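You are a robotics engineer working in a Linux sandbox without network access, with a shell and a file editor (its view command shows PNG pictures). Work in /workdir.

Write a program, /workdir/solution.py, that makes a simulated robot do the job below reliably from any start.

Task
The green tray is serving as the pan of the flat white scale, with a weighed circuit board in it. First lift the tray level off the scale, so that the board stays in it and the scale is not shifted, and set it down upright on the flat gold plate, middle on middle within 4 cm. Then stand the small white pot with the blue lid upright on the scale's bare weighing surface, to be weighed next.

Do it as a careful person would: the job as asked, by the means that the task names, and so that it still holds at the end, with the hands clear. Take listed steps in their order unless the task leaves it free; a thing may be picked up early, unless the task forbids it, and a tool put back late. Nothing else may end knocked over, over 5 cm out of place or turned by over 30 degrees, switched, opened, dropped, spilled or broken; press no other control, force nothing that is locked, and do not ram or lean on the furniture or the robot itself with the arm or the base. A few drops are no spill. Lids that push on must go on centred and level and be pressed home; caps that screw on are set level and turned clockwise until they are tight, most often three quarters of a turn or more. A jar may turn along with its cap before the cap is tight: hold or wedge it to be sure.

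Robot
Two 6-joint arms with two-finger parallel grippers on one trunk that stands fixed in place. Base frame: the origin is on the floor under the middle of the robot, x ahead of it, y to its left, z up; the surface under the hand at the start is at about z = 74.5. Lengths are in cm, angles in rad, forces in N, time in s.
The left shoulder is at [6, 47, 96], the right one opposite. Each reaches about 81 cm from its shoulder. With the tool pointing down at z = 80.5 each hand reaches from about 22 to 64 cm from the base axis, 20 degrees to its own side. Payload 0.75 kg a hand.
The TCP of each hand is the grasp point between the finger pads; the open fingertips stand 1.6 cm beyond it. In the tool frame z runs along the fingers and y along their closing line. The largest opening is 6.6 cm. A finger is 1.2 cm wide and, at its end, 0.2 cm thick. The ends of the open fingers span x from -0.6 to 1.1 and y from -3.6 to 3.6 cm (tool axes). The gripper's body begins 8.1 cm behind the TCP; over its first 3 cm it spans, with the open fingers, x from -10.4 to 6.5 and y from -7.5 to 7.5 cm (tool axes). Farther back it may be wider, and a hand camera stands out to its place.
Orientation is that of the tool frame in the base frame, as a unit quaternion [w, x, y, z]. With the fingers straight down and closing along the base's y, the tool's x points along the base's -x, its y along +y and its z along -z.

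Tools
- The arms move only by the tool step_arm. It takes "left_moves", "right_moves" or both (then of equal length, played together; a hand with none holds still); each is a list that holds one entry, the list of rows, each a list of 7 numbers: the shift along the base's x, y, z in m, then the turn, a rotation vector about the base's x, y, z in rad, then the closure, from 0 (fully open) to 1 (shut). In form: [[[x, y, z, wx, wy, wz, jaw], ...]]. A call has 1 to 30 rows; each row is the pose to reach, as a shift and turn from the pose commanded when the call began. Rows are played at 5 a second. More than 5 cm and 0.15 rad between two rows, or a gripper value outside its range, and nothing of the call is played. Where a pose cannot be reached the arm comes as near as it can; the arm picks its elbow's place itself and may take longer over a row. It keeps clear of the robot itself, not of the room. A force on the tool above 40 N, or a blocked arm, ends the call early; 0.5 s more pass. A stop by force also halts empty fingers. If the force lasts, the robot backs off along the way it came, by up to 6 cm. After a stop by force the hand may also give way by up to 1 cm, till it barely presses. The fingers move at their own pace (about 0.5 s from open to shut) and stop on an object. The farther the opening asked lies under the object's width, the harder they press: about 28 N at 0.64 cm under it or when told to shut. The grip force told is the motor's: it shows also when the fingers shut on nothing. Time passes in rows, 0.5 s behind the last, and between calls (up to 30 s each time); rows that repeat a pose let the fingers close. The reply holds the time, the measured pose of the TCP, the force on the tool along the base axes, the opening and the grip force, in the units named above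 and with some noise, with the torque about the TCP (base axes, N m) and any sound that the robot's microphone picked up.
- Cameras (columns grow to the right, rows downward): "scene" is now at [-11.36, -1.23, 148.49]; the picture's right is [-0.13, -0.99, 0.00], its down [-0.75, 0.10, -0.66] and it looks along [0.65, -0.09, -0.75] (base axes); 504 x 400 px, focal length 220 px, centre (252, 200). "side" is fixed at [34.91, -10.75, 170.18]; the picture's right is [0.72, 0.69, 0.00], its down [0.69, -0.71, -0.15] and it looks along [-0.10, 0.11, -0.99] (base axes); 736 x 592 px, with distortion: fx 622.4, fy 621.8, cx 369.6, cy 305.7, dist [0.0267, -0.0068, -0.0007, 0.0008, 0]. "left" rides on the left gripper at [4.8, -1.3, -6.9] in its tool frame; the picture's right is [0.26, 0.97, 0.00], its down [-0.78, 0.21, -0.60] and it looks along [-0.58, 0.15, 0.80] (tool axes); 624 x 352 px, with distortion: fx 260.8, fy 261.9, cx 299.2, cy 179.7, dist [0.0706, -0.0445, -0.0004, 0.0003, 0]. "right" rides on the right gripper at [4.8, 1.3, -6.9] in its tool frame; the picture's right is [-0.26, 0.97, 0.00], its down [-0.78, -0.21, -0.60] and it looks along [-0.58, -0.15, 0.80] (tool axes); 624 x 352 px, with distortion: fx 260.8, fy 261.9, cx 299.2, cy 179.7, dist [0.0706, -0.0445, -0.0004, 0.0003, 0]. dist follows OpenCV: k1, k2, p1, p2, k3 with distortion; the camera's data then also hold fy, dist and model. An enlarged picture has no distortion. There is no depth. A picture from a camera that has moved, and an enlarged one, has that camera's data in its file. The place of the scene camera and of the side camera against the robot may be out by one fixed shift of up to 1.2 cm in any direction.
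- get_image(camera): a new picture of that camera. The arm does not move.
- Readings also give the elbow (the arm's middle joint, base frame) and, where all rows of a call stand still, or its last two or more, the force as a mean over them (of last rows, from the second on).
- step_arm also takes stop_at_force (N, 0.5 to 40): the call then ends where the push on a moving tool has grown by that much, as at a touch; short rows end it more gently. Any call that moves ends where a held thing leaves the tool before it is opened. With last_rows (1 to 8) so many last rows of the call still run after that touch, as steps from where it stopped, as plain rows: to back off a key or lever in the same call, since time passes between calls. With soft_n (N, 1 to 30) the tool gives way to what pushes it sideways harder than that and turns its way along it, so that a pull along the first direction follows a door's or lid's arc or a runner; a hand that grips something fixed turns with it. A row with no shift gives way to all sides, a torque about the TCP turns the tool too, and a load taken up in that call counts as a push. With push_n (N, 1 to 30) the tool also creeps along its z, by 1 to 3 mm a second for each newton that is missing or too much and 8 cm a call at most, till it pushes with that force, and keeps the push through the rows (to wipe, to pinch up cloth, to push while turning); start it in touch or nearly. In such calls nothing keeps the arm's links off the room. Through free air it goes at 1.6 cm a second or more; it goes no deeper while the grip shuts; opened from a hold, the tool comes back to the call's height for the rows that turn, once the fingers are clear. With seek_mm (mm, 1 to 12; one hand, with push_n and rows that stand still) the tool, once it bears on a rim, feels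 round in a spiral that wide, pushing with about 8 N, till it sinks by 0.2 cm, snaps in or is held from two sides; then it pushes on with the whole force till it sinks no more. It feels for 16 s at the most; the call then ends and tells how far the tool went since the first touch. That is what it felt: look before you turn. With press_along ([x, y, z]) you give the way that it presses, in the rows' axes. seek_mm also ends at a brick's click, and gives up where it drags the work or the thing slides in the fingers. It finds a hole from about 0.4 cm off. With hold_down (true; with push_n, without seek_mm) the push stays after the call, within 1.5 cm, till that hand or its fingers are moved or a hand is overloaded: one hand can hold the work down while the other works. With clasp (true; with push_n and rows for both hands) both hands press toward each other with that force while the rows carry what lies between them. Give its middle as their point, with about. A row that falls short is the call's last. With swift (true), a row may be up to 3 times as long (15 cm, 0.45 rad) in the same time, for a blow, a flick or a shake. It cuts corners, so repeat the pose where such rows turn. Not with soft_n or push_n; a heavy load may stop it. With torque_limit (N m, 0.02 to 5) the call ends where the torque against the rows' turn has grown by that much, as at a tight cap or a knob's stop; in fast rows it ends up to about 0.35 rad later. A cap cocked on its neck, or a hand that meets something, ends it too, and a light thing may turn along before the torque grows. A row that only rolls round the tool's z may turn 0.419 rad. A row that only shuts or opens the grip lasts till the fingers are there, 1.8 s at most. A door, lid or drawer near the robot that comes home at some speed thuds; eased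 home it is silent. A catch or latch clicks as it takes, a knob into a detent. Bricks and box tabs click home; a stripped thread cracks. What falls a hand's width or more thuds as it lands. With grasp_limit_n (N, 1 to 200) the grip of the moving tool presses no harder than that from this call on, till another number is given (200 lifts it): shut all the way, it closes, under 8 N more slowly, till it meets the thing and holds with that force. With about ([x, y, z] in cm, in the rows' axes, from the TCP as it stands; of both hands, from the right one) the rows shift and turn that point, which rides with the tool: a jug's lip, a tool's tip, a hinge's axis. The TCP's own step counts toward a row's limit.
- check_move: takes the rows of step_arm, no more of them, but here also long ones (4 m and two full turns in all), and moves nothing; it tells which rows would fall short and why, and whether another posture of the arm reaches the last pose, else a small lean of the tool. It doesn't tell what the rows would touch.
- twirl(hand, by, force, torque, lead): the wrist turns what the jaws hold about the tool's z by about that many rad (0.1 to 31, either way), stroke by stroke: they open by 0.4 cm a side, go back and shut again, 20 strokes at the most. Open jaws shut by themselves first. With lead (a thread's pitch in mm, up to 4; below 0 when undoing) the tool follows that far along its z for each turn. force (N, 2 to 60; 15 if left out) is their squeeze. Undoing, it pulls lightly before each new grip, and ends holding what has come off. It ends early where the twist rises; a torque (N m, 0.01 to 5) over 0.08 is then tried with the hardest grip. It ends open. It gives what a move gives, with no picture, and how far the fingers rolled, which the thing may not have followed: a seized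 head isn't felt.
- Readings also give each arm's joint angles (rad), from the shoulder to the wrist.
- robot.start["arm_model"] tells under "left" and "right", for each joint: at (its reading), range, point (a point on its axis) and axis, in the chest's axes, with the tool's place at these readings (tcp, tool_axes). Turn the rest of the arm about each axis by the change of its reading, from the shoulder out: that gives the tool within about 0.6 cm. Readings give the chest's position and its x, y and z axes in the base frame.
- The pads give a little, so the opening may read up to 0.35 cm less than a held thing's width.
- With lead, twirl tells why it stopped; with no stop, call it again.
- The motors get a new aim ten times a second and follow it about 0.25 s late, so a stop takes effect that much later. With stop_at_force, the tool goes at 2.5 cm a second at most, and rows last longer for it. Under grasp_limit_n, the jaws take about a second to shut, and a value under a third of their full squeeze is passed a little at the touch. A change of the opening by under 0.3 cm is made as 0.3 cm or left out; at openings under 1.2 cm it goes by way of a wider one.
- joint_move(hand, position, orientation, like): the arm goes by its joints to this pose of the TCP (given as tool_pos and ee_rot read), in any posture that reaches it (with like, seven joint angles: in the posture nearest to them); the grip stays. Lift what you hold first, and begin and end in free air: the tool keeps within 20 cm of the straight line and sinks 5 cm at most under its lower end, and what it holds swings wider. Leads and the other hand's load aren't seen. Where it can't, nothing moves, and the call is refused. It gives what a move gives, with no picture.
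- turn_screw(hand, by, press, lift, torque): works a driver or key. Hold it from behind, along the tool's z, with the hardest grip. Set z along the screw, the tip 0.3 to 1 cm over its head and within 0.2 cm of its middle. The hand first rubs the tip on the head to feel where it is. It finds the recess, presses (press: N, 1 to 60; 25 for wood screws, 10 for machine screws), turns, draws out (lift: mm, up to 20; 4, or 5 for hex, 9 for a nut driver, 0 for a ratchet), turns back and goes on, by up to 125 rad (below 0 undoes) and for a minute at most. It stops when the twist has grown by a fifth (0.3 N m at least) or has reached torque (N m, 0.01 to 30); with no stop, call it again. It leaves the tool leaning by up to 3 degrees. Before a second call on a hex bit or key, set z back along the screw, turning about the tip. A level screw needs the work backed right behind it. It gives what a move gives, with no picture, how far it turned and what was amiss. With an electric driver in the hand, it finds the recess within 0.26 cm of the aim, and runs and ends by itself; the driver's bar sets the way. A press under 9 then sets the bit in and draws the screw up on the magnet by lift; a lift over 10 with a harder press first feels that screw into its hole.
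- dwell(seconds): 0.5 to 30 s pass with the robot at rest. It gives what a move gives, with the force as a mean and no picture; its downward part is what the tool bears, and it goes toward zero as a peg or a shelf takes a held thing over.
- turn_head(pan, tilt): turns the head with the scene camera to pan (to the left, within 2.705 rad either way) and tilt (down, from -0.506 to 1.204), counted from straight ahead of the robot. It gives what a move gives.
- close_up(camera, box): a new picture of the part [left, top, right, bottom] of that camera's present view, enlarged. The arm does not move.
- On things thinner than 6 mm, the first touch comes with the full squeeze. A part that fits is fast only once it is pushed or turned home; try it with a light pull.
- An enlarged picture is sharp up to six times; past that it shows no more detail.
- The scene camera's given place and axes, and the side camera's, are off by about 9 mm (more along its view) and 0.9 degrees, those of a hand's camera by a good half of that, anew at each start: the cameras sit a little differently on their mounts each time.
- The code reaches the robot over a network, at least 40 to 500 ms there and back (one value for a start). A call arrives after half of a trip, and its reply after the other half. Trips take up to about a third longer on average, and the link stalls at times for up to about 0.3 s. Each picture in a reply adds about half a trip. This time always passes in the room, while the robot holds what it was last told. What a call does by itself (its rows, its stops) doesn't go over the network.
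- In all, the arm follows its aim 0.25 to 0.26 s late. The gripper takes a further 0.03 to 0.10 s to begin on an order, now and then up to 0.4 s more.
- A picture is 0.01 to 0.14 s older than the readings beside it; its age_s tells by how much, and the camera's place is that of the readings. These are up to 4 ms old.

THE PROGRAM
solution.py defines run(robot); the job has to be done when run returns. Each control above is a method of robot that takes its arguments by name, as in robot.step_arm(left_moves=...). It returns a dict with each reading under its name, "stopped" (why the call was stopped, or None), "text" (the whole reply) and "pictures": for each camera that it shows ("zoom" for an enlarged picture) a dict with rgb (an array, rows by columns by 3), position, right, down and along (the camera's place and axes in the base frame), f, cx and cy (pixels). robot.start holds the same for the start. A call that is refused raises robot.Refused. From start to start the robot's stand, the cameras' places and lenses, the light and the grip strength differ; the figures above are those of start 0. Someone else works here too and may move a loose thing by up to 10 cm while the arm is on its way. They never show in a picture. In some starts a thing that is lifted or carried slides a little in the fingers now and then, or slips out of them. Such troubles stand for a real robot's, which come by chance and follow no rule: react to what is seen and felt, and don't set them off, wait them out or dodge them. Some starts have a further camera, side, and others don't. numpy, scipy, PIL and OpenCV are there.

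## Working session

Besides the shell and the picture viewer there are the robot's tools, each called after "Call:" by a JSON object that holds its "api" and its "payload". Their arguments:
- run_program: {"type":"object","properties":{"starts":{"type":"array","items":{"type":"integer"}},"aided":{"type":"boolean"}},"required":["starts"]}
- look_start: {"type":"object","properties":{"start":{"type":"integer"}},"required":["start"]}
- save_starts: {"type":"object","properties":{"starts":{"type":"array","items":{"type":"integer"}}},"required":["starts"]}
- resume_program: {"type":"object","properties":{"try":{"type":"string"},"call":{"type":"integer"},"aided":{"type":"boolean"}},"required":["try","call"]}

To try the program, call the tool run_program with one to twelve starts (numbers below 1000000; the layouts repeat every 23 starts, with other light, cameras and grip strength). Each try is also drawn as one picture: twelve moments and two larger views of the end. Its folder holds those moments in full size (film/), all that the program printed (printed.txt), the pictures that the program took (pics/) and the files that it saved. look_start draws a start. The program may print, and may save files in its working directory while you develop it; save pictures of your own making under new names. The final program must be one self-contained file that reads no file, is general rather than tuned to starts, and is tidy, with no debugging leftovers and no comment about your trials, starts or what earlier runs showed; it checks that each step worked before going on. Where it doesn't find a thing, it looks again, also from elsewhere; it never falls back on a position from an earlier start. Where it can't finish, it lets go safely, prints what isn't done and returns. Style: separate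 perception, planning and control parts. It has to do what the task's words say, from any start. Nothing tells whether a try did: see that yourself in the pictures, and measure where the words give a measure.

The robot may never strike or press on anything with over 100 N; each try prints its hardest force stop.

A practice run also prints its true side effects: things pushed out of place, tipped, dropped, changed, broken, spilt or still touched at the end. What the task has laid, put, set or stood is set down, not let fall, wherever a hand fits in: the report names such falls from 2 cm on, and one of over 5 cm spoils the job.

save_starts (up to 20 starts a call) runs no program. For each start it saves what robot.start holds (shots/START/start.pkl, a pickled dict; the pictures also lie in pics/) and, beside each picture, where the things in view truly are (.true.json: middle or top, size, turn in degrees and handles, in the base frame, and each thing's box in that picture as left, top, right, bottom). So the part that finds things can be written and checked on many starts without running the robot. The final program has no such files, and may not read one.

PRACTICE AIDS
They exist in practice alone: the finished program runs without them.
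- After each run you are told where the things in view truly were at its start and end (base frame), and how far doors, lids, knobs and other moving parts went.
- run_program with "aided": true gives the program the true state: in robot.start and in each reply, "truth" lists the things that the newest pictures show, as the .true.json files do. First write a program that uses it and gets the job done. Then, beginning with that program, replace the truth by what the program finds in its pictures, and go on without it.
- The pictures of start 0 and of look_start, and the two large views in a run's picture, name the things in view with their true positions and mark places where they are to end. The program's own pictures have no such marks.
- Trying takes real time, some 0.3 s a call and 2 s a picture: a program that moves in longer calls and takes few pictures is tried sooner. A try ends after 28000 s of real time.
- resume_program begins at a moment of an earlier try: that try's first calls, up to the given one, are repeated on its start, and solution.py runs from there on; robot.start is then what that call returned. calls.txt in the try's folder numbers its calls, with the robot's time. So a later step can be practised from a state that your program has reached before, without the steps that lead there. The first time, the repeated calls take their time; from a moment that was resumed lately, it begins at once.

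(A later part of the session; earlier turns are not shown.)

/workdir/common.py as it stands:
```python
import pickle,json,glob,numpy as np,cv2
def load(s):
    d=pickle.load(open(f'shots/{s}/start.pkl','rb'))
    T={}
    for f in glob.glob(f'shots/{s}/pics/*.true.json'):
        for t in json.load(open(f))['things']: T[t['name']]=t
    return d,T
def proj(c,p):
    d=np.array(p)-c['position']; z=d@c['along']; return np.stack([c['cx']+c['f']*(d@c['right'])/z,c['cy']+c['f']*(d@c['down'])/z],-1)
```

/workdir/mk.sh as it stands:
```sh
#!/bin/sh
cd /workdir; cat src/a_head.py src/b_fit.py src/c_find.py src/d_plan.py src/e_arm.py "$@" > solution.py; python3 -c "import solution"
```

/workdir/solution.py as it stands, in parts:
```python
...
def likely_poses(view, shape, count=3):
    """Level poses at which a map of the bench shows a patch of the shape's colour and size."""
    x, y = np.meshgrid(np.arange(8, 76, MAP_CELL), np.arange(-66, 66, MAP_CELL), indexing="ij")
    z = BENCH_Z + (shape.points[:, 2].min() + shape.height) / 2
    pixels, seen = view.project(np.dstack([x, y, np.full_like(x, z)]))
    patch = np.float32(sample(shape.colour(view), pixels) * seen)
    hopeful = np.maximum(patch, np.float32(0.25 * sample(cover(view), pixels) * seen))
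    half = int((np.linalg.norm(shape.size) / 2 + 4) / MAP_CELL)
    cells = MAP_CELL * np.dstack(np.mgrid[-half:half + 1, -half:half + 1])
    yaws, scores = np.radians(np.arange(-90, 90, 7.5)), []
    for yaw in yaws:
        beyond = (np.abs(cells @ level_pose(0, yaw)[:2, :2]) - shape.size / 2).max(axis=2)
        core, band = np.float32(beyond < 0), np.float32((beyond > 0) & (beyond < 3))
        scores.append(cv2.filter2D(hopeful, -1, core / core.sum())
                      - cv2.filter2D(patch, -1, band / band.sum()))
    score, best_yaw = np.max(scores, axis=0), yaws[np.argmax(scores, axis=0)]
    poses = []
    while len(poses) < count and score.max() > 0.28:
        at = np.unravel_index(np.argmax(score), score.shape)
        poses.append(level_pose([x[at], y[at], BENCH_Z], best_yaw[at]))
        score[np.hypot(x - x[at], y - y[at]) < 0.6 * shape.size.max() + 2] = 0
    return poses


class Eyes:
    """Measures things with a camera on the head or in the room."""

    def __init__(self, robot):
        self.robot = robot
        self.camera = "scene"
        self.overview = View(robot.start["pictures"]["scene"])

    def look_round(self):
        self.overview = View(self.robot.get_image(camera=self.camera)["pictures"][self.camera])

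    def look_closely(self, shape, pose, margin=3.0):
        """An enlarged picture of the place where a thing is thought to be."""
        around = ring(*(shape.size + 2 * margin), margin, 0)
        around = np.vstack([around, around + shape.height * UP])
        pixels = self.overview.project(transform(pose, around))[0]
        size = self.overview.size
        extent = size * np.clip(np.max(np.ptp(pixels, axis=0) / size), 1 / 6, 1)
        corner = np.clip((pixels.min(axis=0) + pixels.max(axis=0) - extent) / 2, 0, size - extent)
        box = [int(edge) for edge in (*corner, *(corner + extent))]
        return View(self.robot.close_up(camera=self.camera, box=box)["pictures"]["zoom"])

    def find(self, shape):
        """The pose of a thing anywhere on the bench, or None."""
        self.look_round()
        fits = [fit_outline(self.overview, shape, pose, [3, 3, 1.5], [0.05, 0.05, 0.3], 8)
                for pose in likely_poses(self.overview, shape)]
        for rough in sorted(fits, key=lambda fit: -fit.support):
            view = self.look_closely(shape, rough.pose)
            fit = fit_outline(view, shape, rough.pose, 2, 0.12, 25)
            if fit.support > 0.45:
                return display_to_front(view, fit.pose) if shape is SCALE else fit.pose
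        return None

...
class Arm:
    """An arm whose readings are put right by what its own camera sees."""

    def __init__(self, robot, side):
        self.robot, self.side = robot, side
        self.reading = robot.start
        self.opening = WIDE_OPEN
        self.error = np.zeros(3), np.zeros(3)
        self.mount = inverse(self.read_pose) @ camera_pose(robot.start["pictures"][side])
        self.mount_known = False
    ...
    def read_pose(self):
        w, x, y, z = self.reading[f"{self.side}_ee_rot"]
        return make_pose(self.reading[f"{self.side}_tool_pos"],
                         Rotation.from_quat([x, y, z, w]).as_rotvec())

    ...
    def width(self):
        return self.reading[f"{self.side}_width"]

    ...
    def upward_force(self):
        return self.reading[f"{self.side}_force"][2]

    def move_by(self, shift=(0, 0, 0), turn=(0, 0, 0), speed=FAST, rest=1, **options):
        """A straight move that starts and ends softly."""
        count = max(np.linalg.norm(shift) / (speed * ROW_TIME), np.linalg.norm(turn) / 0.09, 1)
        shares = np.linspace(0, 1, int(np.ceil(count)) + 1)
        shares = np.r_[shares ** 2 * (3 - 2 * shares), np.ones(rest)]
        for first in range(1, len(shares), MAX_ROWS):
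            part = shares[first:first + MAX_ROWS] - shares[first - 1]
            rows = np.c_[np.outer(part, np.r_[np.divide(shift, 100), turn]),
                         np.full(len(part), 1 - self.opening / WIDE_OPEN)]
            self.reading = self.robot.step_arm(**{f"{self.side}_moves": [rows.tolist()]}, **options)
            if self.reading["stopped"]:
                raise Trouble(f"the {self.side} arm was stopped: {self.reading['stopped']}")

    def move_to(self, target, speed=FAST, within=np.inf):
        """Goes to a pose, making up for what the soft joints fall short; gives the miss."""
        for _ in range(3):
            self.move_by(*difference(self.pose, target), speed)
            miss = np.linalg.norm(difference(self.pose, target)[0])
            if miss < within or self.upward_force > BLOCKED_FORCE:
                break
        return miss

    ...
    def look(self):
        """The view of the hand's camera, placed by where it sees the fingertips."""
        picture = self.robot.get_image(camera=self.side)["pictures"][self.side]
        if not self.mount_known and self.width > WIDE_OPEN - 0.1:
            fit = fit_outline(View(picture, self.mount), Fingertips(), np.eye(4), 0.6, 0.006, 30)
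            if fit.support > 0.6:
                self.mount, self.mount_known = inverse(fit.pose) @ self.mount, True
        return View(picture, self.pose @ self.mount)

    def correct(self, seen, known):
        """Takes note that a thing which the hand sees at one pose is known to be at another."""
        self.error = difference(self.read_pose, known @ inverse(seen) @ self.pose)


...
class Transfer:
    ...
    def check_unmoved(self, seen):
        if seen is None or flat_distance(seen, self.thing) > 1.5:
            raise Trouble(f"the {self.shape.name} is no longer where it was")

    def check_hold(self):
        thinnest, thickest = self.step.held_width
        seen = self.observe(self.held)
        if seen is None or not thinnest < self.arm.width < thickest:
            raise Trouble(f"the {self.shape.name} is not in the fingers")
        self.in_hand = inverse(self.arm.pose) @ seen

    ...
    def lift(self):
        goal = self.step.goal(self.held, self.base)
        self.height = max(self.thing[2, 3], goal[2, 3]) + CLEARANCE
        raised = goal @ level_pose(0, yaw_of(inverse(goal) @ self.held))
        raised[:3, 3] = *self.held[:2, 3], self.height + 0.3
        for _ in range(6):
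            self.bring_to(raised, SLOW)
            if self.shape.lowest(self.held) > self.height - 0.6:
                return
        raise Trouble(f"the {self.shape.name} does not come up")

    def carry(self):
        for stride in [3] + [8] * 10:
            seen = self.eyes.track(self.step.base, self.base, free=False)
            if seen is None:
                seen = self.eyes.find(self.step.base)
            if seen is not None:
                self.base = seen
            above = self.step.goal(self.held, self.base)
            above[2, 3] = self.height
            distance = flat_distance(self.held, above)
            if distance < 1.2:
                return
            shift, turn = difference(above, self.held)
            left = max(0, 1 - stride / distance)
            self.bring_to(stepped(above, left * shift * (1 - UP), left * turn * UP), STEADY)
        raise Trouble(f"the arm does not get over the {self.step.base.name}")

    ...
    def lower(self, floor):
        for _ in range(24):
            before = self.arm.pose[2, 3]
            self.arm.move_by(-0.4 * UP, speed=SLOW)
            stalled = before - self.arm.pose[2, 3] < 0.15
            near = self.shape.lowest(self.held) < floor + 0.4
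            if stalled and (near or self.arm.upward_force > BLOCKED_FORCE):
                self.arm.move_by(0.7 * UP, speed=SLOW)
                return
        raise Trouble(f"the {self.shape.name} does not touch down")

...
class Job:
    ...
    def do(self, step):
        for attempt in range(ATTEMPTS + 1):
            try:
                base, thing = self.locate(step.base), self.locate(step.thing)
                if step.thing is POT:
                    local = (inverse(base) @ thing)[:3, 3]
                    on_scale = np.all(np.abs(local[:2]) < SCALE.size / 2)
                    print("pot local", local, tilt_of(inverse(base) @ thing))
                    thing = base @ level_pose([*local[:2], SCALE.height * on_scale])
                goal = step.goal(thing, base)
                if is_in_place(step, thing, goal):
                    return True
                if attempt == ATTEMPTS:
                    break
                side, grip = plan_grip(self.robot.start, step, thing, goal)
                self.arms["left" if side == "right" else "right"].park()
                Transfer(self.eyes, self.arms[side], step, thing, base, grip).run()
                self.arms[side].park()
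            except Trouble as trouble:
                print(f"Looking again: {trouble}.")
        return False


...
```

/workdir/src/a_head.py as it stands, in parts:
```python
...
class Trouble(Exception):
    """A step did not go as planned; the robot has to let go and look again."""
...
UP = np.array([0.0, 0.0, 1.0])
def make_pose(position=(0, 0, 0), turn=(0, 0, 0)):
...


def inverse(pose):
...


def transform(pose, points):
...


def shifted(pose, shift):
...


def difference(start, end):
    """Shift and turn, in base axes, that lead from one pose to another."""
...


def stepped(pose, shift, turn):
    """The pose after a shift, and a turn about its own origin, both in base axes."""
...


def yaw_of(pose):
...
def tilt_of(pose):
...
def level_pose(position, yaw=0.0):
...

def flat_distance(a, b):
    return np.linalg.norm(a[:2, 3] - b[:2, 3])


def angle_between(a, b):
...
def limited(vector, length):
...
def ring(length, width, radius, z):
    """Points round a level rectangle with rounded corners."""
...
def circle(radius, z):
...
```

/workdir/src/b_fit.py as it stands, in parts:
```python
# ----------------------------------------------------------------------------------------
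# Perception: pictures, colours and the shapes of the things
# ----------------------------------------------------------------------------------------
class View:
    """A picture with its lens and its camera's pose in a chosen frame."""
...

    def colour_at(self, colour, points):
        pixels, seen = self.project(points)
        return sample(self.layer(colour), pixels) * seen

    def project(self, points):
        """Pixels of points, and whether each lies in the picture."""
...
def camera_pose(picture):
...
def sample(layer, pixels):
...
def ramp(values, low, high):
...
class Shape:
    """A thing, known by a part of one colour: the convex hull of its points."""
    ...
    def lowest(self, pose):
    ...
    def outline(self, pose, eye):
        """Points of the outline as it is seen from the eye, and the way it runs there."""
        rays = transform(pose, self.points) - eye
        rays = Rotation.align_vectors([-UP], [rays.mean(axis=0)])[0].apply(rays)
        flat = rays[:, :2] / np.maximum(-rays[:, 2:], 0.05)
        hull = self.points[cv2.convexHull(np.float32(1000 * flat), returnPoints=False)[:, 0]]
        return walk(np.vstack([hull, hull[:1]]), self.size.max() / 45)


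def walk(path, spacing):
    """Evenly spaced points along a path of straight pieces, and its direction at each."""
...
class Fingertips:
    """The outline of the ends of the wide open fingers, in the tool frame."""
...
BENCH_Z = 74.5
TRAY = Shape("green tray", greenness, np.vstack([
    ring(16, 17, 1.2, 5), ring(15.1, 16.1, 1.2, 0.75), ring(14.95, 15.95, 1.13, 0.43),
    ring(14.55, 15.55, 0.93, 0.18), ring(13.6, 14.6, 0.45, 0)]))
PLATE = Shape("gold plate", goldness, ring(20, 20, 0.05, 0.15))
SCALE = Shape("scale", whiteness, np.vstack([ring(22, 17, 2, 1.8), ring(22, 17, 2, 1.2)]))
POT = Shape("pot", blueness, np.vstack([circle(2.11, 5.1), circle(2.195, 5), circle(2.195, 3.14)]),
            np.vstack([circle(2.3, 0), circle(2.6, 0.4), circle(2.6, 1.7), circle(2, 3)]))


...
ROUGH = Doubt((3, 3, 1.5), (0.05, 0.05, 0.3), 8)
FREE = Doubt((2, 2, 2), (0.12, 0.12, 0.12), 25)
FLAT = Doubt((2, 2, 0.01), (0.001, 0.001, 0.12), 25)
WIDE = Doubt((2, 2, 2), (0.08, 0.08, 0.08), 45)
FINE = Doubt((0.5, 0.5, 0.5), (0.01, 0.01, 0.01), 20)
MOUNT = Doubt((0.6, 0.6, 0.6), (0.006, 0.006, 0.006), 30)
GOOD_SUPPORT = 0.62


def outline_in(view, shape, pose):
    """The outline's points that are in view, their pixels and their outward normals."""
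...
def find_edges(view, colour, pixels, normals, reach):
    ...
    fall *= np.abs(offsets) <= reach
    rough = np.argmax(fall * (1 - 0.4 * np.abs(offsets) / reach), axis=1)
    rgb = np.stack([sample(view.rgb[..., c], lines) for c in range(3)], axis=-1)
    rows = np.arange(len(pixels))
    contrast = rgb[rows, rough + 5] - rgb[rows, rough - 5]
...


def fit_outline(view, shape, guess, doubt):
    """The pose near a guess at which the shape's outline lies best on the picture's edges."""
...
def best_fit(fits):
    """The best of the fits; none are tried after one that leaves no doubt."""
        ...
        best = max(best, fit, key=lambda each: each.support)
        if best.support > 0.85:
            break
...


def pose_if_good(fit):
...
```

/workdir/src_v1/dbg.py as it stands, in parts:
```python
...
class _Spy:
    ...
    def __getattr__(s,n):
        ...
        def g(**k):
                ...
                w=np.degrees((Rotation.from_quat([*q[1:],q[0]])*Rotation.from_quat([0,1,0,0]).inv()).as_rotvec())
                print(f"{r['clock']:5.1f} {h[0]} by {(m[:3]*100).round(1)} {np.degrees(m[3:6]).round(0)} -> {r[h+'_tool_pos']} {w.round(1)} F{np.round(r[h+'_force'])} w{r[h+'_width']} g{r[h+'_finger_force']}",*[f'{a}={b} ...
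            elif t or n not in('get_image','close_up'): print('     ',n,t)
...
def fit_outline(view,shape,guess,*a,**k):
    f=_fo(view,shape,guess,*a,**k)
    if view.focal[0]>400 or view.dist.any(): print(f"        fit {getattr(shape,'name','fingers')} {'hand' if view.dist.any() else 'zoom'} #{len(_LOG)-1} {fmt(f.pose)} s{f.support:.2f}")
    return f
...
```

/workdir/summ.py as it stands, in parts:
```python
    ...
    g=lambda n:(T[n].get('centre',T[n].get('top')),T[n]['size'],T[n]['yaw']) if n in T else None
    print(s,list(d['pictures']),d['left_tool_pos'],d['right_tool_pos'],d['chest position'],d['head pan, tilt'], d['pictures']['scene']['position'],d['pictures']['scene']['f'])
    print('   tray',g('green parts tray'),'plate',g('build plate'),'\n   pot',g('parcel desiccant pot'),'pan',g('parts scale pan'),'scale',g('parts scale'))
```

```bash
cd /workdir && python3 - <<'E'
p='src/b_fit.py'; s=open(p).read()
s=s.replace('''        return walk(np.vstack([hull, hull[:1]]), self.size.max() / 45)
''','''        points, directions = walk(np.vstack([hull, hull[:1]]), self.size.max() / 45)
        bottom = self.points[:, 2].min() + 0.05  # from below, the plain part hides this rim
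        seen = (points[:, 2] > bottom) | (transform(inverse(pose), eye)[2] > bottom)
        return points[seen], directions[seen]
''')
s=s.replace('''POT = Shape("pot", blueness, np.vstack([circle(2.11, 5.1), circle(2.195, 5), circle(2.195, 3.14)]),
            np.vstack([circle(2.3, 0), circle(2.6, 0.4), circle(2.6, 1.7), circle(2, 3)]))
''','''POT_BODY = Shape("body of the pot", whiteness, np.vstack([
    circle(2.3, 0), circle(2.6, 0.4), circle(2.6, 1.7), circle(2, 3)]))
POT = Shape("pot", blueness, np.vstack([circle(2.11, 5.1), circle(2.195, 5), circle(2.195, 3.14)]),
            POT_BODY.points)
LID_MIDDLE = 4.2 * UP
LYING_TILT = 1.69
TARE_BUTTON = circle(0.8, SCALE.height) + [-8.6, -5.5, 0]
PAN_MIDDLE = np.array([1.8, 0.0, SCALE.height])  # of the weighing surface, behind the display
''')
open(p,'w').write(s)
p='src/a_head.py'; s=open(p).read()
s=s.replace('''def flat_distance''','''def leaning_pose(position, yaw, tilt):
    """A pose whose z axis leans toward the direction yaw."""
    return level_pose(position, yaw) @ make_pose(turn=[0, tilt, 0])


def flat_distance''')
open(p,'w').write(s)
E
cat > src/c_find.py <<'E'
# ----------------------------------------------------------------------------------------
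# Perception: finding the things
# ----------------------------------------------------------------------------------------

MAP_CELL = 0.5
UPRIGHT_TILT = 0.12


def likely_poses(view, shape, count=3):
    """Level poses at which a map of the bench shows a patch of the shape's colour and size."""
    x, y = np.meshgrid(np.arange(8, 76, MAP_CELL), np.arange(-66, 66, MAP_CELL), indexing="ij")
    z = BENCH_Z + (shape.points[:, 2].min() + shape.height) / 2
    bench = np.dstack([x, y, np.full_like(x, z)])
    patch = np.float32(view.colour_at(shape.colour, bench))
    hopeful = np.maximum(patch, np.float32(0.25 * view.colour_at(cover, bench)))
    half = int((np.linalg.norm(shape.size) / 2 + 4) / MAP_CELL)
    cells = MAP_CELL * np.dstack(np.mgrid[-half:half + 1, -half:half + 1])
    yaws, scores = np.radians(np.arange(-90, 90, 7.5)), []
    for yaw in yaws:
        beyond = (np.abs(cells @ level_pose(0, yaw)[:2, :2]) - shape.size / 2).max(axis=2)
        core, band = np.float32(beyond < 0), np.float32((beyond > 0) & (beyond < 3))
        scores.append(cv2.filter2D(hopeful, -1, core / core.sum())
                      - cv2.filter2D(patch, -1, band / band.sum()))
    score, best_yaw = np.max(scores, axis=0), yaws[np.argmax(scores, axis=0)]
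    poses = []
    while len(poses) < count and score.max() > 0.28:
        at = np.unravel_index(np.argmax(score), score.shape)
        poses.append(level_pose([x[at], y[at], BENCH_Z], best_yaw[at]))
        score[np.hypot(x - x[at], y - y[at]) < 0.6 * shape.size.max() + 2] = 0
    return poses


def fit_anew(view, shape, rough):
    """The fit of a thing of which no more is known than roughly where it is."""
    fit = best_fit(fit_outline(view, shape, rough, doubt) for doubt in (FREE, WIDE))
    if shape is SCALE:
        fit.pose = max((fit.pose, fit.pose @ level_pose(0, np.pi)),
                       key=lambda pose: view.colour_at(darkness, transform(pose, TARE_BUTTON)).sum())
    if shape is POT:
        if fit.support < SURE_SUPPORT or tilt_of(fit.pose) > UPRIGHT_TILT:
            fit = fit_tipped_pot(view, transform(fit.pose, LID_MIDDLE))
        tilt = tilt_of(fit.pose)
        lean = (np.arctan2(fit.pose[1, 2], fit.pose[0, 2]), tilt) if tilt > UPRIGHT_TILT else (0, 0)
        fit.pose = leaning_pose(fit.pose[:3, 3], *lean)
    return fit


def fit_tipped_pot(view, lid):
    """Tries every way to lean or lie; the lid's outline alone leaves open where the body is."""
    ways = product(np.radians(range(0, 360, 30)), (0.4, LYING_TILT))
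    fits = [fit_outline(view, POT, leaning_pose(lid, *way) @ make_pose(-LID_MIDDLE), FREE)
            for way in ways]
    return max(fits, key=lambda fit: fit.support + 0.5 * body_shows(view, fit.pose))


def body_shows(view, pot):
    """How plainly, from 0 to 1, an edge runs round the place of the pot's body."""
    points, pixels, normals = outline_in(view, POT_BODY, pot)
    if len(points) < 12:
        return 0.0
    lines = pixels[:, None] + np.arange(-5, 6)[:, None] * normals[:, None]
    rgb = uniform_filter1d(view.rgb_at(lines), 9, axis=0, mode="wrap")
    contrast = np.abs(rgb[:, 3:] - rgb[:, :-3]).max(axis=(1, 2))
    return np.mean(ramp(contrast, 4, 16) * (points[:, 2] < 2.5))


class Eyes:
    """Measures things with a camera on the head or in the room.

    All poses are as this camera has them; the arms are put right against it.
    """

    def __init__(self, robot):
        self.robot = robot
        self.viewpoints = [("scene", robot.start["head pan, tilt"]),
                           ("scene", (0.5, 1.0)), ("scene", (-0.5, 1.0))]
        if "side" in robot.start["pictures"]:
            self.viewpoints.append(("side", None))
        self.overview = View(robot.start["pictures"]["scene"])
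        self.sightings = {}

    @property
    def camera(self):
        return self.viewpoints[0][0]

    def change_viewpoint(self):
        self.viewpoints.append(self.viewpoints.pop(0))
        if self.camera == "scene":
            pan, tilt = self.viewpoints[0][1]
            self.robot.turn_head(pan=float(pan), tilt=float(tilt))
        self.sightings.clear()
        self.look_round()

    def look_round(self):
        self.overview = View(self.robot.get_image(camera=self.camera)["pictures"][self.camera])

    def look_closely(self, shape, pose, margin=3.0):
        """An enlarged picture of the place where a thing is thought to be."""
        around = ring(*(shape.size + 2 * margin), margin, 0)
        around = np.vstack([around, around + shape.height * UP])
        pixels = self.overview.project(transform(pose, around))[0]
        size = self.overview.size
        extent = size * np.clip(np.max(np.ptp(pixels, axis=0) / size), 1 / 6, 1)
        corner = np.clip((pixels.min(axis=0) + pixels.max(axis=0) - extent) / 2, 0, size - extent)
        box = [int(edge) for edge in (*corner, *(corner + extent))]
        return View(self.robot.close_up(camera=self.camera, box=box)["pictures"]["zoom"])

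    def measure(self, shape, guess, doubt):
        return fit_outline(self.look_closely(shape, guess), shape, guess, doubt)

    def find(self, shape):
        """The pose of a thing anywhere on the bench, or None."""
        self.look_round()
        rough = [fit_outline(self.overview, shape, pose, ROUGH)
                 for pose in likely_poses(self.overview, shape)]
        rough.sort(key=lambda fit: -fit.matched)
        return pose_if_good(best_fit(
            fit_anew(self.look_closely(shape, fit.pose), shape, fit.pose) for fit in rough))

    def find_flat(self, shape):
        """The pose of a thing that stays flat on the bench and may be half hidden, or None."""
        pose = None
        if shape in self.sightings:
            pose = pose_if_good(self.measure(shape, self.sightings[shape], FLAT))
        if pose is None:
            pose = self.find(shape)
        if pose is not None:
            self.sightings[shape] = pose
        return pose

    def is_gone(self, shape, pose):
        """Whether it is plain to see that a thing is not at a pose."""
        fit = self.measure(shape, pose, FLAT)
        return fit.matched + fit.hidden < GOOD_SUPPORT or flat_distance(fit.pose, pose) > 1.5

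    def sees_board_in(self, tray):
        """The board is as green as the tray, but the parts on it are not."""
        floor = [[x, y, 1.0] for x, y in product(np.arange(-6, 6.1, 0.3), repeat=2)]
        green = self.look_closely(TRAY, tray).colour_at(greenness, transform(tray, floor))
        return np.mean(green < 0.5) > 0.01


E
cat > src/d_plan.py <<'E'
# ----------------------------------------------------------------------------------------
# Planning
# ----------------------------------------------------------------------------------------

SIDES = ("left", "right")
FINGERS_DOWN = make_pose(turn=[0, np.pi, 0])
HAND_CORNERS = np.array([*product((-10.4, 6.5), (-7.5, 7.5), [-8.1]), (6.4, 0, -5.6)])
WIDE_OPEN = 6.6
WALL_SLOPE = 0.1
POT_YAWS = np.radians(range(0, 360, 15))


def tray_grips():
    """Tool poses, in the tray's frame, that pinch the middle of a wall."""
    for quarter, flip, lean in product(range(4), (0, np.pi), (0, 0.2, -0.2, 0.4, -0.4)):
        wall = make_pose([0, 0.33 - TRAY.size[1 - quarter % 2] / 2, 3.5], [WALL_SLOPE, 0, 0])
        yield level_pose(0, quarter * np.pi / 2) @ wall @ leaning_pose(0, flip, lean) @ FINGERS_DOWN


def pot_grips():
    """Tool poses, in the pot's frame, across its lid: from above, or from the side if it lies."""
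    ways = [*product(POT_YAWS, (0, 0.25, -0.25)),
            *product((0, np.pi), (0.9, 1.1, 1.3, 1.5, -0.9, -1.1, -1.3, -1.5))]
    for way in ways:
        yield leaning_pose(LID_MIDDLE, *way) @ FINGERS_DOWN @ make_pose([-0.2, 0, -0.55])


@dataclass
class Step:
    """One thing to be set on another, and how it is to be handled."""
    thing: Shape
    base: Shape
    places: list  # poses, in the base's frame, at which the thing may be let go
    grips: list
    look_from: tuple  # where the hand's camera has a good view, in the gripping tool's axes
    overlap: float  # how far the fingers reach down the thing
    opening: float
    squeeze: float
    held_width: tuple

    def __str__(self):
        return f"setting the {self.thing.name} on the {self.base.name}"


TRAY_STEP = Step(
    TRAY, PLATE, [level_pose(PLATE.height * UP, quarter * np.pi / 2) for quarter in range(4)],
    list(tray_grips()), look_from=(5, 0, -14), overlap=3.1, opening=3.4, squeeze=200,
    held_width=(0.1, 0.9))
POT_STEP = Step(  # a pot that is held from the side may be let go leaning: it rights itself
    POT, SCALE, [leaning_pose(PAN_MIDDLE, *way) for way in product(POT_YAWS, (0, 0.4))],
    list(pot_grips()), look_from=(4, 0, -10), overlap=1.95, opening=WIDE_OPEN, squeeze=18,
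    held_width=(3.6, 5.6))
STEPS = [TRAY_STEP, POT_STEP]


@dataclass
class Plan:
    side: str
    grip: np.ndarray
    place: np.ndarray


class Reach:
    """What one arm can do with ease."""

    def __init__(self, start, side):
        model = start["arm_model"][side]
        shoulder, elbow, wrist = (np.array(model["point"][joint]) for joint in (1, 3, 5))
        self.shoulder = shoulder + start["chest position"]
        self.arm_length = np.linalg.norm(elbow - shoulder) + np.linalg.norm(wrist - elbow)
        self.hand_length = np.linalg.norm(model["tcp"] - wrist)

    def to_wrist(self, tool):
        return transform(tool, -self.hand_length * UP) - self.shoulder

    def spare(self, tool):
        """How much farther the wrist could get from the shoulder."""
        return self.arm_length - np.linalg.norm(self.to_wrist(tool))

    def strain(self, tool, bench_z):
        """Grows as the hand is turned, leans, comes near the bench or stretches the arm."""
        upright = tool @ FINGERS_DOWN
        outward = self.to_wrist(tool)
        twist = yaw_of(upright) - np.arctan2(outward[1], outward[0])
        height = transform(tool, HAND_CORNERS)[:, 2].min() - bench_z
        return (0.7 * angle_between(tool, FINGERS_DOWN) + tilt_of(upright) ** 2
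                + 0.1 * max(0, 9 - self.spare(tool)) ** 2 + 0.3 * max(0, 4.5 - height) ** 2
                + 20 * (np.cos(twist) < -0.9))


def plan_transfer(reaches, step, thing, base, failed):
    """The arm, the grip and the place that strain least; grips that failed there come last."""
    def taking(side, grip):
        tool = thing @ grip
        repeats = sum(flat_distance(tool, other) < 2 and angle_between(tool, other) < 0.5
                      for other in failed)
        return 1.5 * repeats + max(reaches[side].strain(pose, base[2, 3])
                                   for pose in (tool, tool @ make_pose(step.look_from)))

    def cost(plan):
        goal = base @ plan.place
        return (taking(plan.side, plan.grip) + reaches[plan.side].strain(goal @ plan.grip, base[2, 3])
                + angle_between(thing, goal) + 3 * tilt_of(plan.place))

    plans = [Plan(side, grip, place) for side in SIDES
             for grip in sorted(step.grips, key=lambda grip: taking(side, grip))[:8]
             for place in step.places]
    plans = [plan for plan in plans if all(reaches[plan.side].spare(pose @ plan.grip) > 0
                                           for pose in (thing, base @ plan.place))]
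    if not plans:
        raise Trouble(f"no arm reaches both the {step.thing.name} and the {step.base.name}")
    return min(plans, key=cost)


def is_in_place(step, thing, base):
    on_base, middle = inverse(base) @ thing, step.places[0]
    return (flat_distance(on_base, middle) < 2.5 and abs(on_base[2, 3] - middle[2, 3]) < 1.0
            and tilt_of(on_base) < 0.1)


def overhangs(step, thing, base):
    """Whether a thing that is put down where it is would tip off the edge of its base."""
    beyond = np.max(np.abs((inverse(base) @ thing)[:2, 3]) - step.base.size / 2)
    return step.base.height > 1 and -1.5 < beyond < step.thing.size.max() / 2 + 0.5


def parking_pose(side):
    return shifted(FINGERS_DOWN, [30, 34 if side == "left" else -34, BENCH_Z + 24])


E
cat > src/e_arm.py <<'E'
# ----------------------------------------------------------------------------------------
# Control: one arm
# ----------------------------------------------------------------------------------------

ROW_TIME = 0.2
MAX_ROWS = 30
FAST, STEADY, SLOW = 14.0, 7.0, 4.0  # cm a second
TRAVEL_Z = BENCH_Z + 15
TOUCH_FORCE, BLOCKED_FORCE = 10.0, 20.0


class Arm:
    """An arm whose readings are put right by what its own camera sees."""

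    def __init__(self, robot, side):
        self.robot, self.side = robot, side
        self.reading = robot.start
        self.opening = WIDE_OPEN
        self.error = np.zeros(3), np.zeros(3)
        self.mount = inverse(self.read_pose) @ camera_pose(robot.start["pictures"][side])
        self.mount_known = False

    @property
    def read_pose(self):
        w, x, y, z = self.reading[f"{self.side}_ee_rot"]
        return make_pose(self.reading[f"{self.side}_tool_pos"],
                         Rotation.from_quat([x, y, z, w]).as_rotvec())

    @property
    def pose(self):
        return stepped(self.read_pose, *self.error)

    @property
    def width(self):
        return self.reading[f"{self.side}_width"]

    @property
    def upward_force(self):
        return self.reading[f"{self.side}_force"][2]

    def move_by(self, shift=(0, 0, 0), turn=(0, 0, 0), speed=FAST, rest=1, **options):
        """A straight move that starts and ends softly."""
        count = max(np.linalg.norm(shift) / (speed * ROW_TIME), np.linalg.norm(turn) / 0.09, 1)
        shares = np.linspace(0, 1, int(np.ceil(count)) + 1)
        shares = np.r_[shares ** 2 * (3 - 2 * shares), np.ones(rest)]
        for first in range(1, len(shares), MAX_ROWS):
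            part = shares[first:first + MAX_ROWS] - shares[first - 1]
            rows = np.c_[np.outer(part, np.r_[np.divide(shift, 100), turn]),
                         np.full(len(part), 1 - self.opening / WIDE_OPEN)]
            self.reading = self.robot.step_arm(**{f"{self.side}_moves": [rows.tolist()]}, **options)
            if self.reading["stopped"]:
                raise Trouble(self.reading["stopped"].split(";")[0])

    def move_to(self, target, speed=FAST, within=np.inf):
        """Goes to a pose, making up for what the soft joints fall short; gives the miss."""
        for _ in range(3):
            self.move_by(*difference(self.pose, target), speed)
            miss = np.linalg.norm(difference(self.pose, target)[0])
            if miss < within or self.upward_force > BLOCKED_FORCE:
                break
        return miss

    def set_opening(self, opening, **options):
        self.opening = opening
        self.move_by(rest=2, **options)

    def park(self):
        """Goes up, and aside to where the hand hides none of the things."""
        if self.pose[2, 3] < TRAVEL_Z - 3:
            self.move_to(shifted(self.pose, (TRAVEL_Z - self.pose[2, 3]) * UP), within=3)
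        self.opening = WIDE_OPEN
        shift, turn = difference(self.pose, parking_pose(self.side))
        if np.linalg.norm(shift) > 5 or np.linalg.norm(turn) > 0.3:
            self.move_to(parking_pose(self.side), within=4)

    def look(self):
        """The view of the hand's camera, placed by where it sees the fingertips."""
        picture = self.robot.get_image(camera=self.side)["pictures"][self.side]
        if not self.mount_known and self.width > WIDE_OPEN - 0.1:
            fit = fit_outline(View(picture, self.mount), Fingertips(), np.eye(4), MOUNT)
            if fit.matched > GOOD_SUPPORT:
                self.mount, self.mount_known = inverse(fit.pose) @ self.mount, True
        return View(picture, self.pose @ self.mount)

    def correct(self, seen, known):
        """Takes note that a thing which the hand sees at one pose is known to be at another."""
        self.error = difference(self.read_pose, known @ inverse(seen) @ self.pose)


# ----------------------------------------------------------------------------------------
# Control: taking a thing, carrying it and setting it down
# ----------------------------------------------------------------------------------------

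CLEARANCE = 1.9  # under a carried thing


class Transfer:
    """One attempt at a step. When a check fails, it puts the thing down and raises Trouble."""

    def __init__(self, eyes, arm, step, plan, thing, base):
        self.eyes, self.arm, self.step, self.plan = eyes, arm, step, plan
        self.shape, self.thing, self.base = step.thing, thing, base
        self.in_hand = inverse(plan.grip)
        self.floor = max(min(thing[2, 3], base[2, 3] + SCALE.height), self.goal[2, 3])

    @property
    def held(self):
        return self.arm.pose @ self.in_hand

    @property
    def goal(self):
        return self.base @ self.plan.place

    def run(self):
        try:
            self.approach()
            self.take()
            self.lift()
            self.carry()
            self.set_down()
        except (Trouble, self.arm.robot.Refused):
            with suppress(Trouble):
                self.put_down_here()
            raise
        finally:
            self.release()

    def fail(self, what):
        raise Trouble(f"the {self.shape.name} {what}")

    def observe(self, guess):
        """The thing's pose, or None. The hand hides the pot from all but its own camera."""
        view = self.arm.look() if self.shape is POT else self.eyes.look_closely(self.shape, guess)
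        return pose_if_good(best_fit(fit_outline(view, self.shape, shifted(guess, -drop * UP), FREE)
                                     for drop in (0, 1, 2)))

    def align(self, doubt, shifts):
        """Puts the arm right against the thing, which the hand looks for at several shifts."""
        view = self.arm.look()
        fit = best_fit(fit_outline(view, self.shape, shifted(self.thing, shift), doubt)
                       for shift in shifts)
        if fit.support < 0.5:
            self.fail("is not to be seen from the hand")
        if self.shape is POT:  # so small a thing tells where the hand is, but not how it is turned
            self.arm.correct(*(make_pose(transform(pose, LID_MIDDLE))
                               for pose in (fit.pose, self.thing)))
        else:
            self.arm.correct(fit.pose, self.thing)

    def check_unmoved(self):
        seen = self.observe(self.thing)
        if seen is None or flat_distance(seen, self.thing) > 1.5:
            self.fail("is no longer where it was")

    def check_hold(self):
        thinnest, thickest = self.step.held_width
        seen = self.observe(self.held)
        if seen is None or not thinnest < self.arm.width < thickest:
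            self.fail("is not in the fingers")
        self.in_hand = inverse(self.arm.pose) @ seen

    def approach(self):
        arm, step, tool = self.arm, self.step, self.thing @ self.plan.grip
        arm.move_to(tool @ make_pose(step.look_from), within=4)
        if self.eyes.is_gone(self.shape, self.thing):
            self.fail("is no longer where it was")
        self.align(WIDE, [np.zeros(3), *(3 * np.eye(3)), *(-3 * np.eye(3))])
        arm.opening = step.opening
        arm.move_to(tool @ make_pose(-(step.overlap + 1.5) * UP), within=0.8)
        self.check_unmoved()
        self.align(FREE if self.shape is POT else FINE, [np.zeros(3)])
        if arm.move_to(tool, SLOW, within=0.35) > 0.8:
            self.fail("did not get between the fingers")
        self.check_unmoved()

    def take(self):
        self.arm.set_opening(0, grasp_limit_n=self.step.squeeze)
        self.check_hold()

    def stride(self, length, angle, height, speed):
        """Moves the thing so far toward its goal, its underside at a height, and looks at it."""
        shift, turn = difference(self.held, self.goal)
        pose = stepped(self.held, limited(shift * (1 - UP), length), limited(turn, angle))
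        pose = shifted(pose, (height - self.shape.lowest(pose)) * UP)
        self.arm.move_to(pose @ inverse(self.in_hand), speed)
        self.check_hold()

    def check_grip_depth(self):
        if (self.in_hand @ self.plan.grip)[2, 3] > 0.55 * self.step.overlap:
            self.fail("has slid too far in the fingers")

    def lift(self):
        for _ in range(6):
            self.check_grip_depth()
            self.stride(0, 0.06, self.floor + CLEARANCE + 0.2, SLOW)
            if self.shape.lowest(self.held) > self.floor + CLEARANCE - 0.8:
                return
        self.fail("does not come up")

    def carry(self):
        for length in [2.5] + [7] * 12:
            base = self.eyes.find_flat(self.step.base)
            if base is not None:
                self.base = base
            if flat_distance(self.held, self.goal) < 1.2 and angle_between(self.held, self.goal) < 0.2:
                return
            self.check_grip_depth()
            self.stride(length, 0.07 * length, self.floor + CLEARANCE, STEADY)
        self.fail(f"does not get over the {self.step.base.name}")

    def set_down(self):
        self.floor = self.goal[2, 3]
        for _ in range(3):
            if self.shape.lowest(self.held) > self.floor + 1.2:
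                self.stride(2, 0.2, self.floor + 0.7, SLOW)
        self.lower()

    def lower(self):
        """Goes down in short steps until the thing bears on something."""
        for _ in range(24):
            before, gap = self.arm.pose[2, 3], self.shape.lowest(self.held) - self.floor
            self.arm.move_by(-np.clip(gap - 0.6, 0.4, 2) * UP, speed=SLOW)
            stalled = before - self.arm.pose[2, 3] < 0.15
            if stalled and self.arm.upward_force > (TOUCH_FORCE if gap < 1 else BLOCKED_FORCE):
                self.arm.move_by(0.7 * UP, speed=SLOW)  # unloads the soft joints; the hand stays
                return
        self.fail("does not touch down")

    def put_down_here(self):
        if self.arm.opening > 0:
            return
        self.arm.set_opening(0)
        if self.arm.width > self.step.held_width[0]:
            if overhangs(self.step, self.held, self.base):
                self.stride(5, 0, self.floor + CLEARANCE, STEADY)
            self.lower()

    def release(self):
        if self.arm.opening == 0:
            self.arm.set_opening(self.step.opening)
        if self.arm.pose[2, 3] < TRAVEL_Z - 3:
            clear = self.arm.pose @ make_pose(-(self.step.overlap + 4.5) * UP)
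            self.arm.move_to(clear, STEADY, within=3)


# ----------------------------------------------------------------------------------------
# Control: the job
# ----------------------------------------------------------------------------------------

ATTEMPTS = 10


class Job:
    """Looks at the bench, works on the first step that is not done, and looks again."""

    def __init__(self, robot):
        self.robot = robot
        self.eyes = Eyes(robot)
        self.arms = {side: Arm(robot, side) for side in SIDES}
        self.reaches = {side: Reach(robot.start, side) for side in SIDES}
        self.undone = list(STEPS)
        self.failed_grips = []

    def locate(self, step):
        """The poses of a step's thing and base, from the first viewpoint that shows both."""
        for _ in range(len(self.eyes.viewpoints)):
            thing, base = self.eyes.find(step.thing), self.eyes.find_flat(step.base)
            if thing is not None and base is not None:
                return thing, base
            self.eyes.change_viewpoint()
        raise Trouble(f"the {(step.thing if thing is None else step.base).name} is not to be seen")

    def survey(self):
        """With both hands clear: the first step that is not done and its poses, or None."""
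        for arm in self.arms.values():
            arm.park()
        for number, step in enumerate(STEPS):
            self.undone = STEPS[number:]
            thing, base = self.locate(step)
            if not is_in_place(step, thing, base):
                return step, thing, base
            if step is TRAY_STEP and not self.eyes.sees_board_in(thing):
                print("The circuit board is not to be seen in the tray.")
        self.undone = []
        return None

    def attempt(self, step, thing, base):
        plan = plan_transfer(self.reaches, step, thing, base, self.failed_grips)
        self.failed_grips.append(thing @ plan.grip)
        Transfer(self.eyes, self.arms[plan.side], step, plan, thing, base).run()
        self.failed_grips.clear()

    def run(self):
        for attempts_left in range(ATTEMPTS, -1, -1):
            try:
                work = self.survey()
                if work is None or not attempts_left:
                    return
                self.attempt(*work)
            except (Trouble, self.robot.Refused) as trouble:
                print(f"Looking again: {trouble}.")


def run(robot):
    job = Job(robot)
    job.run()
    for step in job.undone:
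        print(f"Not done: {step}.")
    if not job.undone:
        print("Done: the tray is on the gold plate and the pot stands on the scale.")
E
python3 - <<'E'
p='/workdir/src/b_fit.py'; s=open(p).read()
s=s.replace("GOOD_SUPPORT = 0.62\n","GOOD_SUPPORT, SURE_SUPPORT = 0.62, 0.85\n").replace("best.support > 0.85","best.support > SURE_SUPPORT")
s=s.replace('''    rgb = np.stack([sample(view.rgb[..., c], lines) for c in range(3)], axis=-1)
''','''    rgb = view.rgb_at(lines)
''')
s=s.replace('''    def colour_at(self''','''    def rgb_at(self, pixels):
        return np.stack([sample(self.rgb[..., channel], pixels) for channel in range(3)], axis=-1)

    def colour_at(self''')
open(p,'w').write(s)
p='/workdir/src/dbg.py'; s=open(p).read()
s=s.replace("s{f.support:.2f}\")","s{f.support:.2f} h{f.hidden:.2f}\")")
s=s.replace("'allow' not in x","'allow' not in x and 'stops so' not in x")
open(p,'w').write("\n\n"+s)
E
./mk.sh src/dbg.py
```

```text
(no output)
```

```bash
cd /workdir && python3 - <<'E'
p='/workdir/src/e_arm.py'; s=open(p).read()
s=s.replace("self.floor = max(min(thing[2, 3], base[2, 3] + SCALE.height), self.goal[2, 3])","self.floor = max(self.shape.lowest(thing), base[2, 3] + SCALE.height)  # top of the way")
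open(p,'w').write(s)
E
./mk.sh src/dbg.py; cat > t_plan.py <<'E'
from common import load
from solution import *
import time
d,T=load(7)
R={s:Reach(d,s) for s in SIDES}
def show(step,thing,base):
    t=time.time()
    try: p=plan_transfer(R,step,thing,base,[])
    except Trouble as e: print(e); return
    a,b=thing@p.grip,base@p.place@p.grip
    f=lambda x:f"yaw{np.degrees(yaw_of(x@FINGERS_DOWN)):5.0f} lean{np.degrees(tilt_of(x@FINGERS_DOWN)):3.0f} spare{R[p.side].spare(x):5.1f} h{transform(x,HAND_CORNERS)[:,2].min()-74.5:5.1f}"
    print(p.side[0],f(a),'|',f(b),f"tilt{tilt_of(p.place):.1f} {time.time()-t:.2f}s")
for x,y in((42,5),(42,10),(37,5)):
  for o in (-1.5,1.5):
    show(TRAY_STEP,level_pose([x+o,y+o,76.3]),level_pose([x-3+o,y-21+o,74.5]))
  show(POT_STEP,level_pose([x-5,y+18,74.5]),level_pose([x-2,y,74.5]))
for h in range(0,360,45):
    print(h,end=' ');show(POT_STEP,leaning_pose([39,18,77.1],np.radians(h),1.69),level_pose([40,5,74.5]))
for h in range(0,360,45):
    print(h,end=' ');show(POT_STEP,leaning_pose([41,7,78.9],np.radians(h),1.69),level_pose([40,5,74.5]))
E
python3 t_plan.py
```

```text
r yaw   -1 lean 13 spare  9.9 h  9.5 | yaw   -1 lean 13 spare 26.9 h  7.8 tilt0.0 0.01s
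r yaw   -1 lean 24 spare  7.9 h  8.0 | yaw   -1 lean 24 spare 25.7 h  6.3 tilt0.0 0.01s
l yaw    0 lean 14 spare 25.0 h  8.6 | yaw    0 lean 14 spare  8.2 h 10.4 tilt0.0 0.06s
r yaw   -1 lean 24 spare  7.8 h  8.0 | yaw   -1 lean 24 spare 26.5 h  6.3 tilt0.0 0.01s
l yaw    1 lean 24 spare 21.4 h  8.0 | yaw    1 lean 24 spare  6.9 h  6.3 tilt0.0 0.01s
l yaw    0 lean  0 spare 23.9 h 10.3 | yaw    0 lean  0 spare  8.7 h 12.1 tilt0.0 0.06s
r yaw   -0 lean  6 spare 10.5 h 10.9 | yaw   -0 lean  6 spare 27.7 h  9.2 tilt0.0 0.01s
r yaw   -1 lean 13 spare  8.6 h  9.5 | yaw   -1 lean 13 spare 26.6 h  7.8 tilt0.0 0.01s
l yaw    0 lean  0 spare 24.9 h 10.3 | yaw    0 lean  0 spare  8.1 h 12.1 tilt0.0 0.06s
0 l yaw    0 lean 22 spare  6.9 h  6.1 | yaw    0 lean 52 spare 13.3 h  4.6 tilt0.4 0.05s
45 l yaw   45 lean 22 spare 14.2 h  6.1 | yaw   15 lean 52 spare  9.8 h  4.6 tilt0.4 0.05s
90 l yaw   90 lean 22 spare 23.5 h  6.1 | yaw   15 lean 52 spare  9.8 h  4.6 tilt0.4 0.05s
135 l yaw  -45 lean 34 spare 31.9 h  3.8 | yaw   60 lean 40 spare  8.1 h  5.5 tilt0.4 0.05s
180 l yaw   -0 lean 34 spare 26.6 h  3.8 | yaw   60 lean 40 spare  8.1 h  5.5 tilt0.4 0.04s
225 l yaw   45 lean 34 spare 14.9 h  3.8 | yaw   60 lean 40 spare  8.1 h  5.5 tilt0.4 0.06s
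270 l yaw  -90 lean 22 spare  7.8 h  6.1 | yaw  -45 lean 52 spare 19.5 h  4.6 tilt0.4 0.05s
315 l yaw  -45 lean 11 spare  8.4 h  8.6 | yaw  -30 lean 63 spare 20.1 h  2.9 tilt0.4 0.04s
0 l yaw    0 lean 11 spare  1.6 h 10.4 | yaw    0 lean 63 spare 13.9 h  2.9 tilt0.4 0.03s
45 l yaw   45 lean 22 spare  6.8 h  7.9 | yaw   15 lean 52 spare  9.8 h  4.6 tilt0.4 0.05s
90 l yaw   90 lean 34 spare 18.0 h  5.2 | yaw   15 lean 40 spare  9.2 h  6.4 tilt0.4 0.05s
135 l yaw  -45 lean 34 spare 22.8 h  5.6 | yaw   60 lean 40 spare  8.1 h  5.5 tilt0.4 0.05s
180 l yaw   -0 lean 34 spare 16.0 h  5.6 | yaw   60 lean 40 spare  8.1 h  5.5 tilt0.4 0.06s
225 r yaw   45 lean 45 spare 14.2 h  3.8 | yaw  -90 lean 52 spare  9.9 h  3.1 tilt0.0 0.07s
270 r yaw  -90 lean 34 spare  8.7 h  5.2 | yaw   15 lean 63 spare  9.6 h  3.3 tilt0.0 0.05s
315 no arm reaches both the pot and the scale
```

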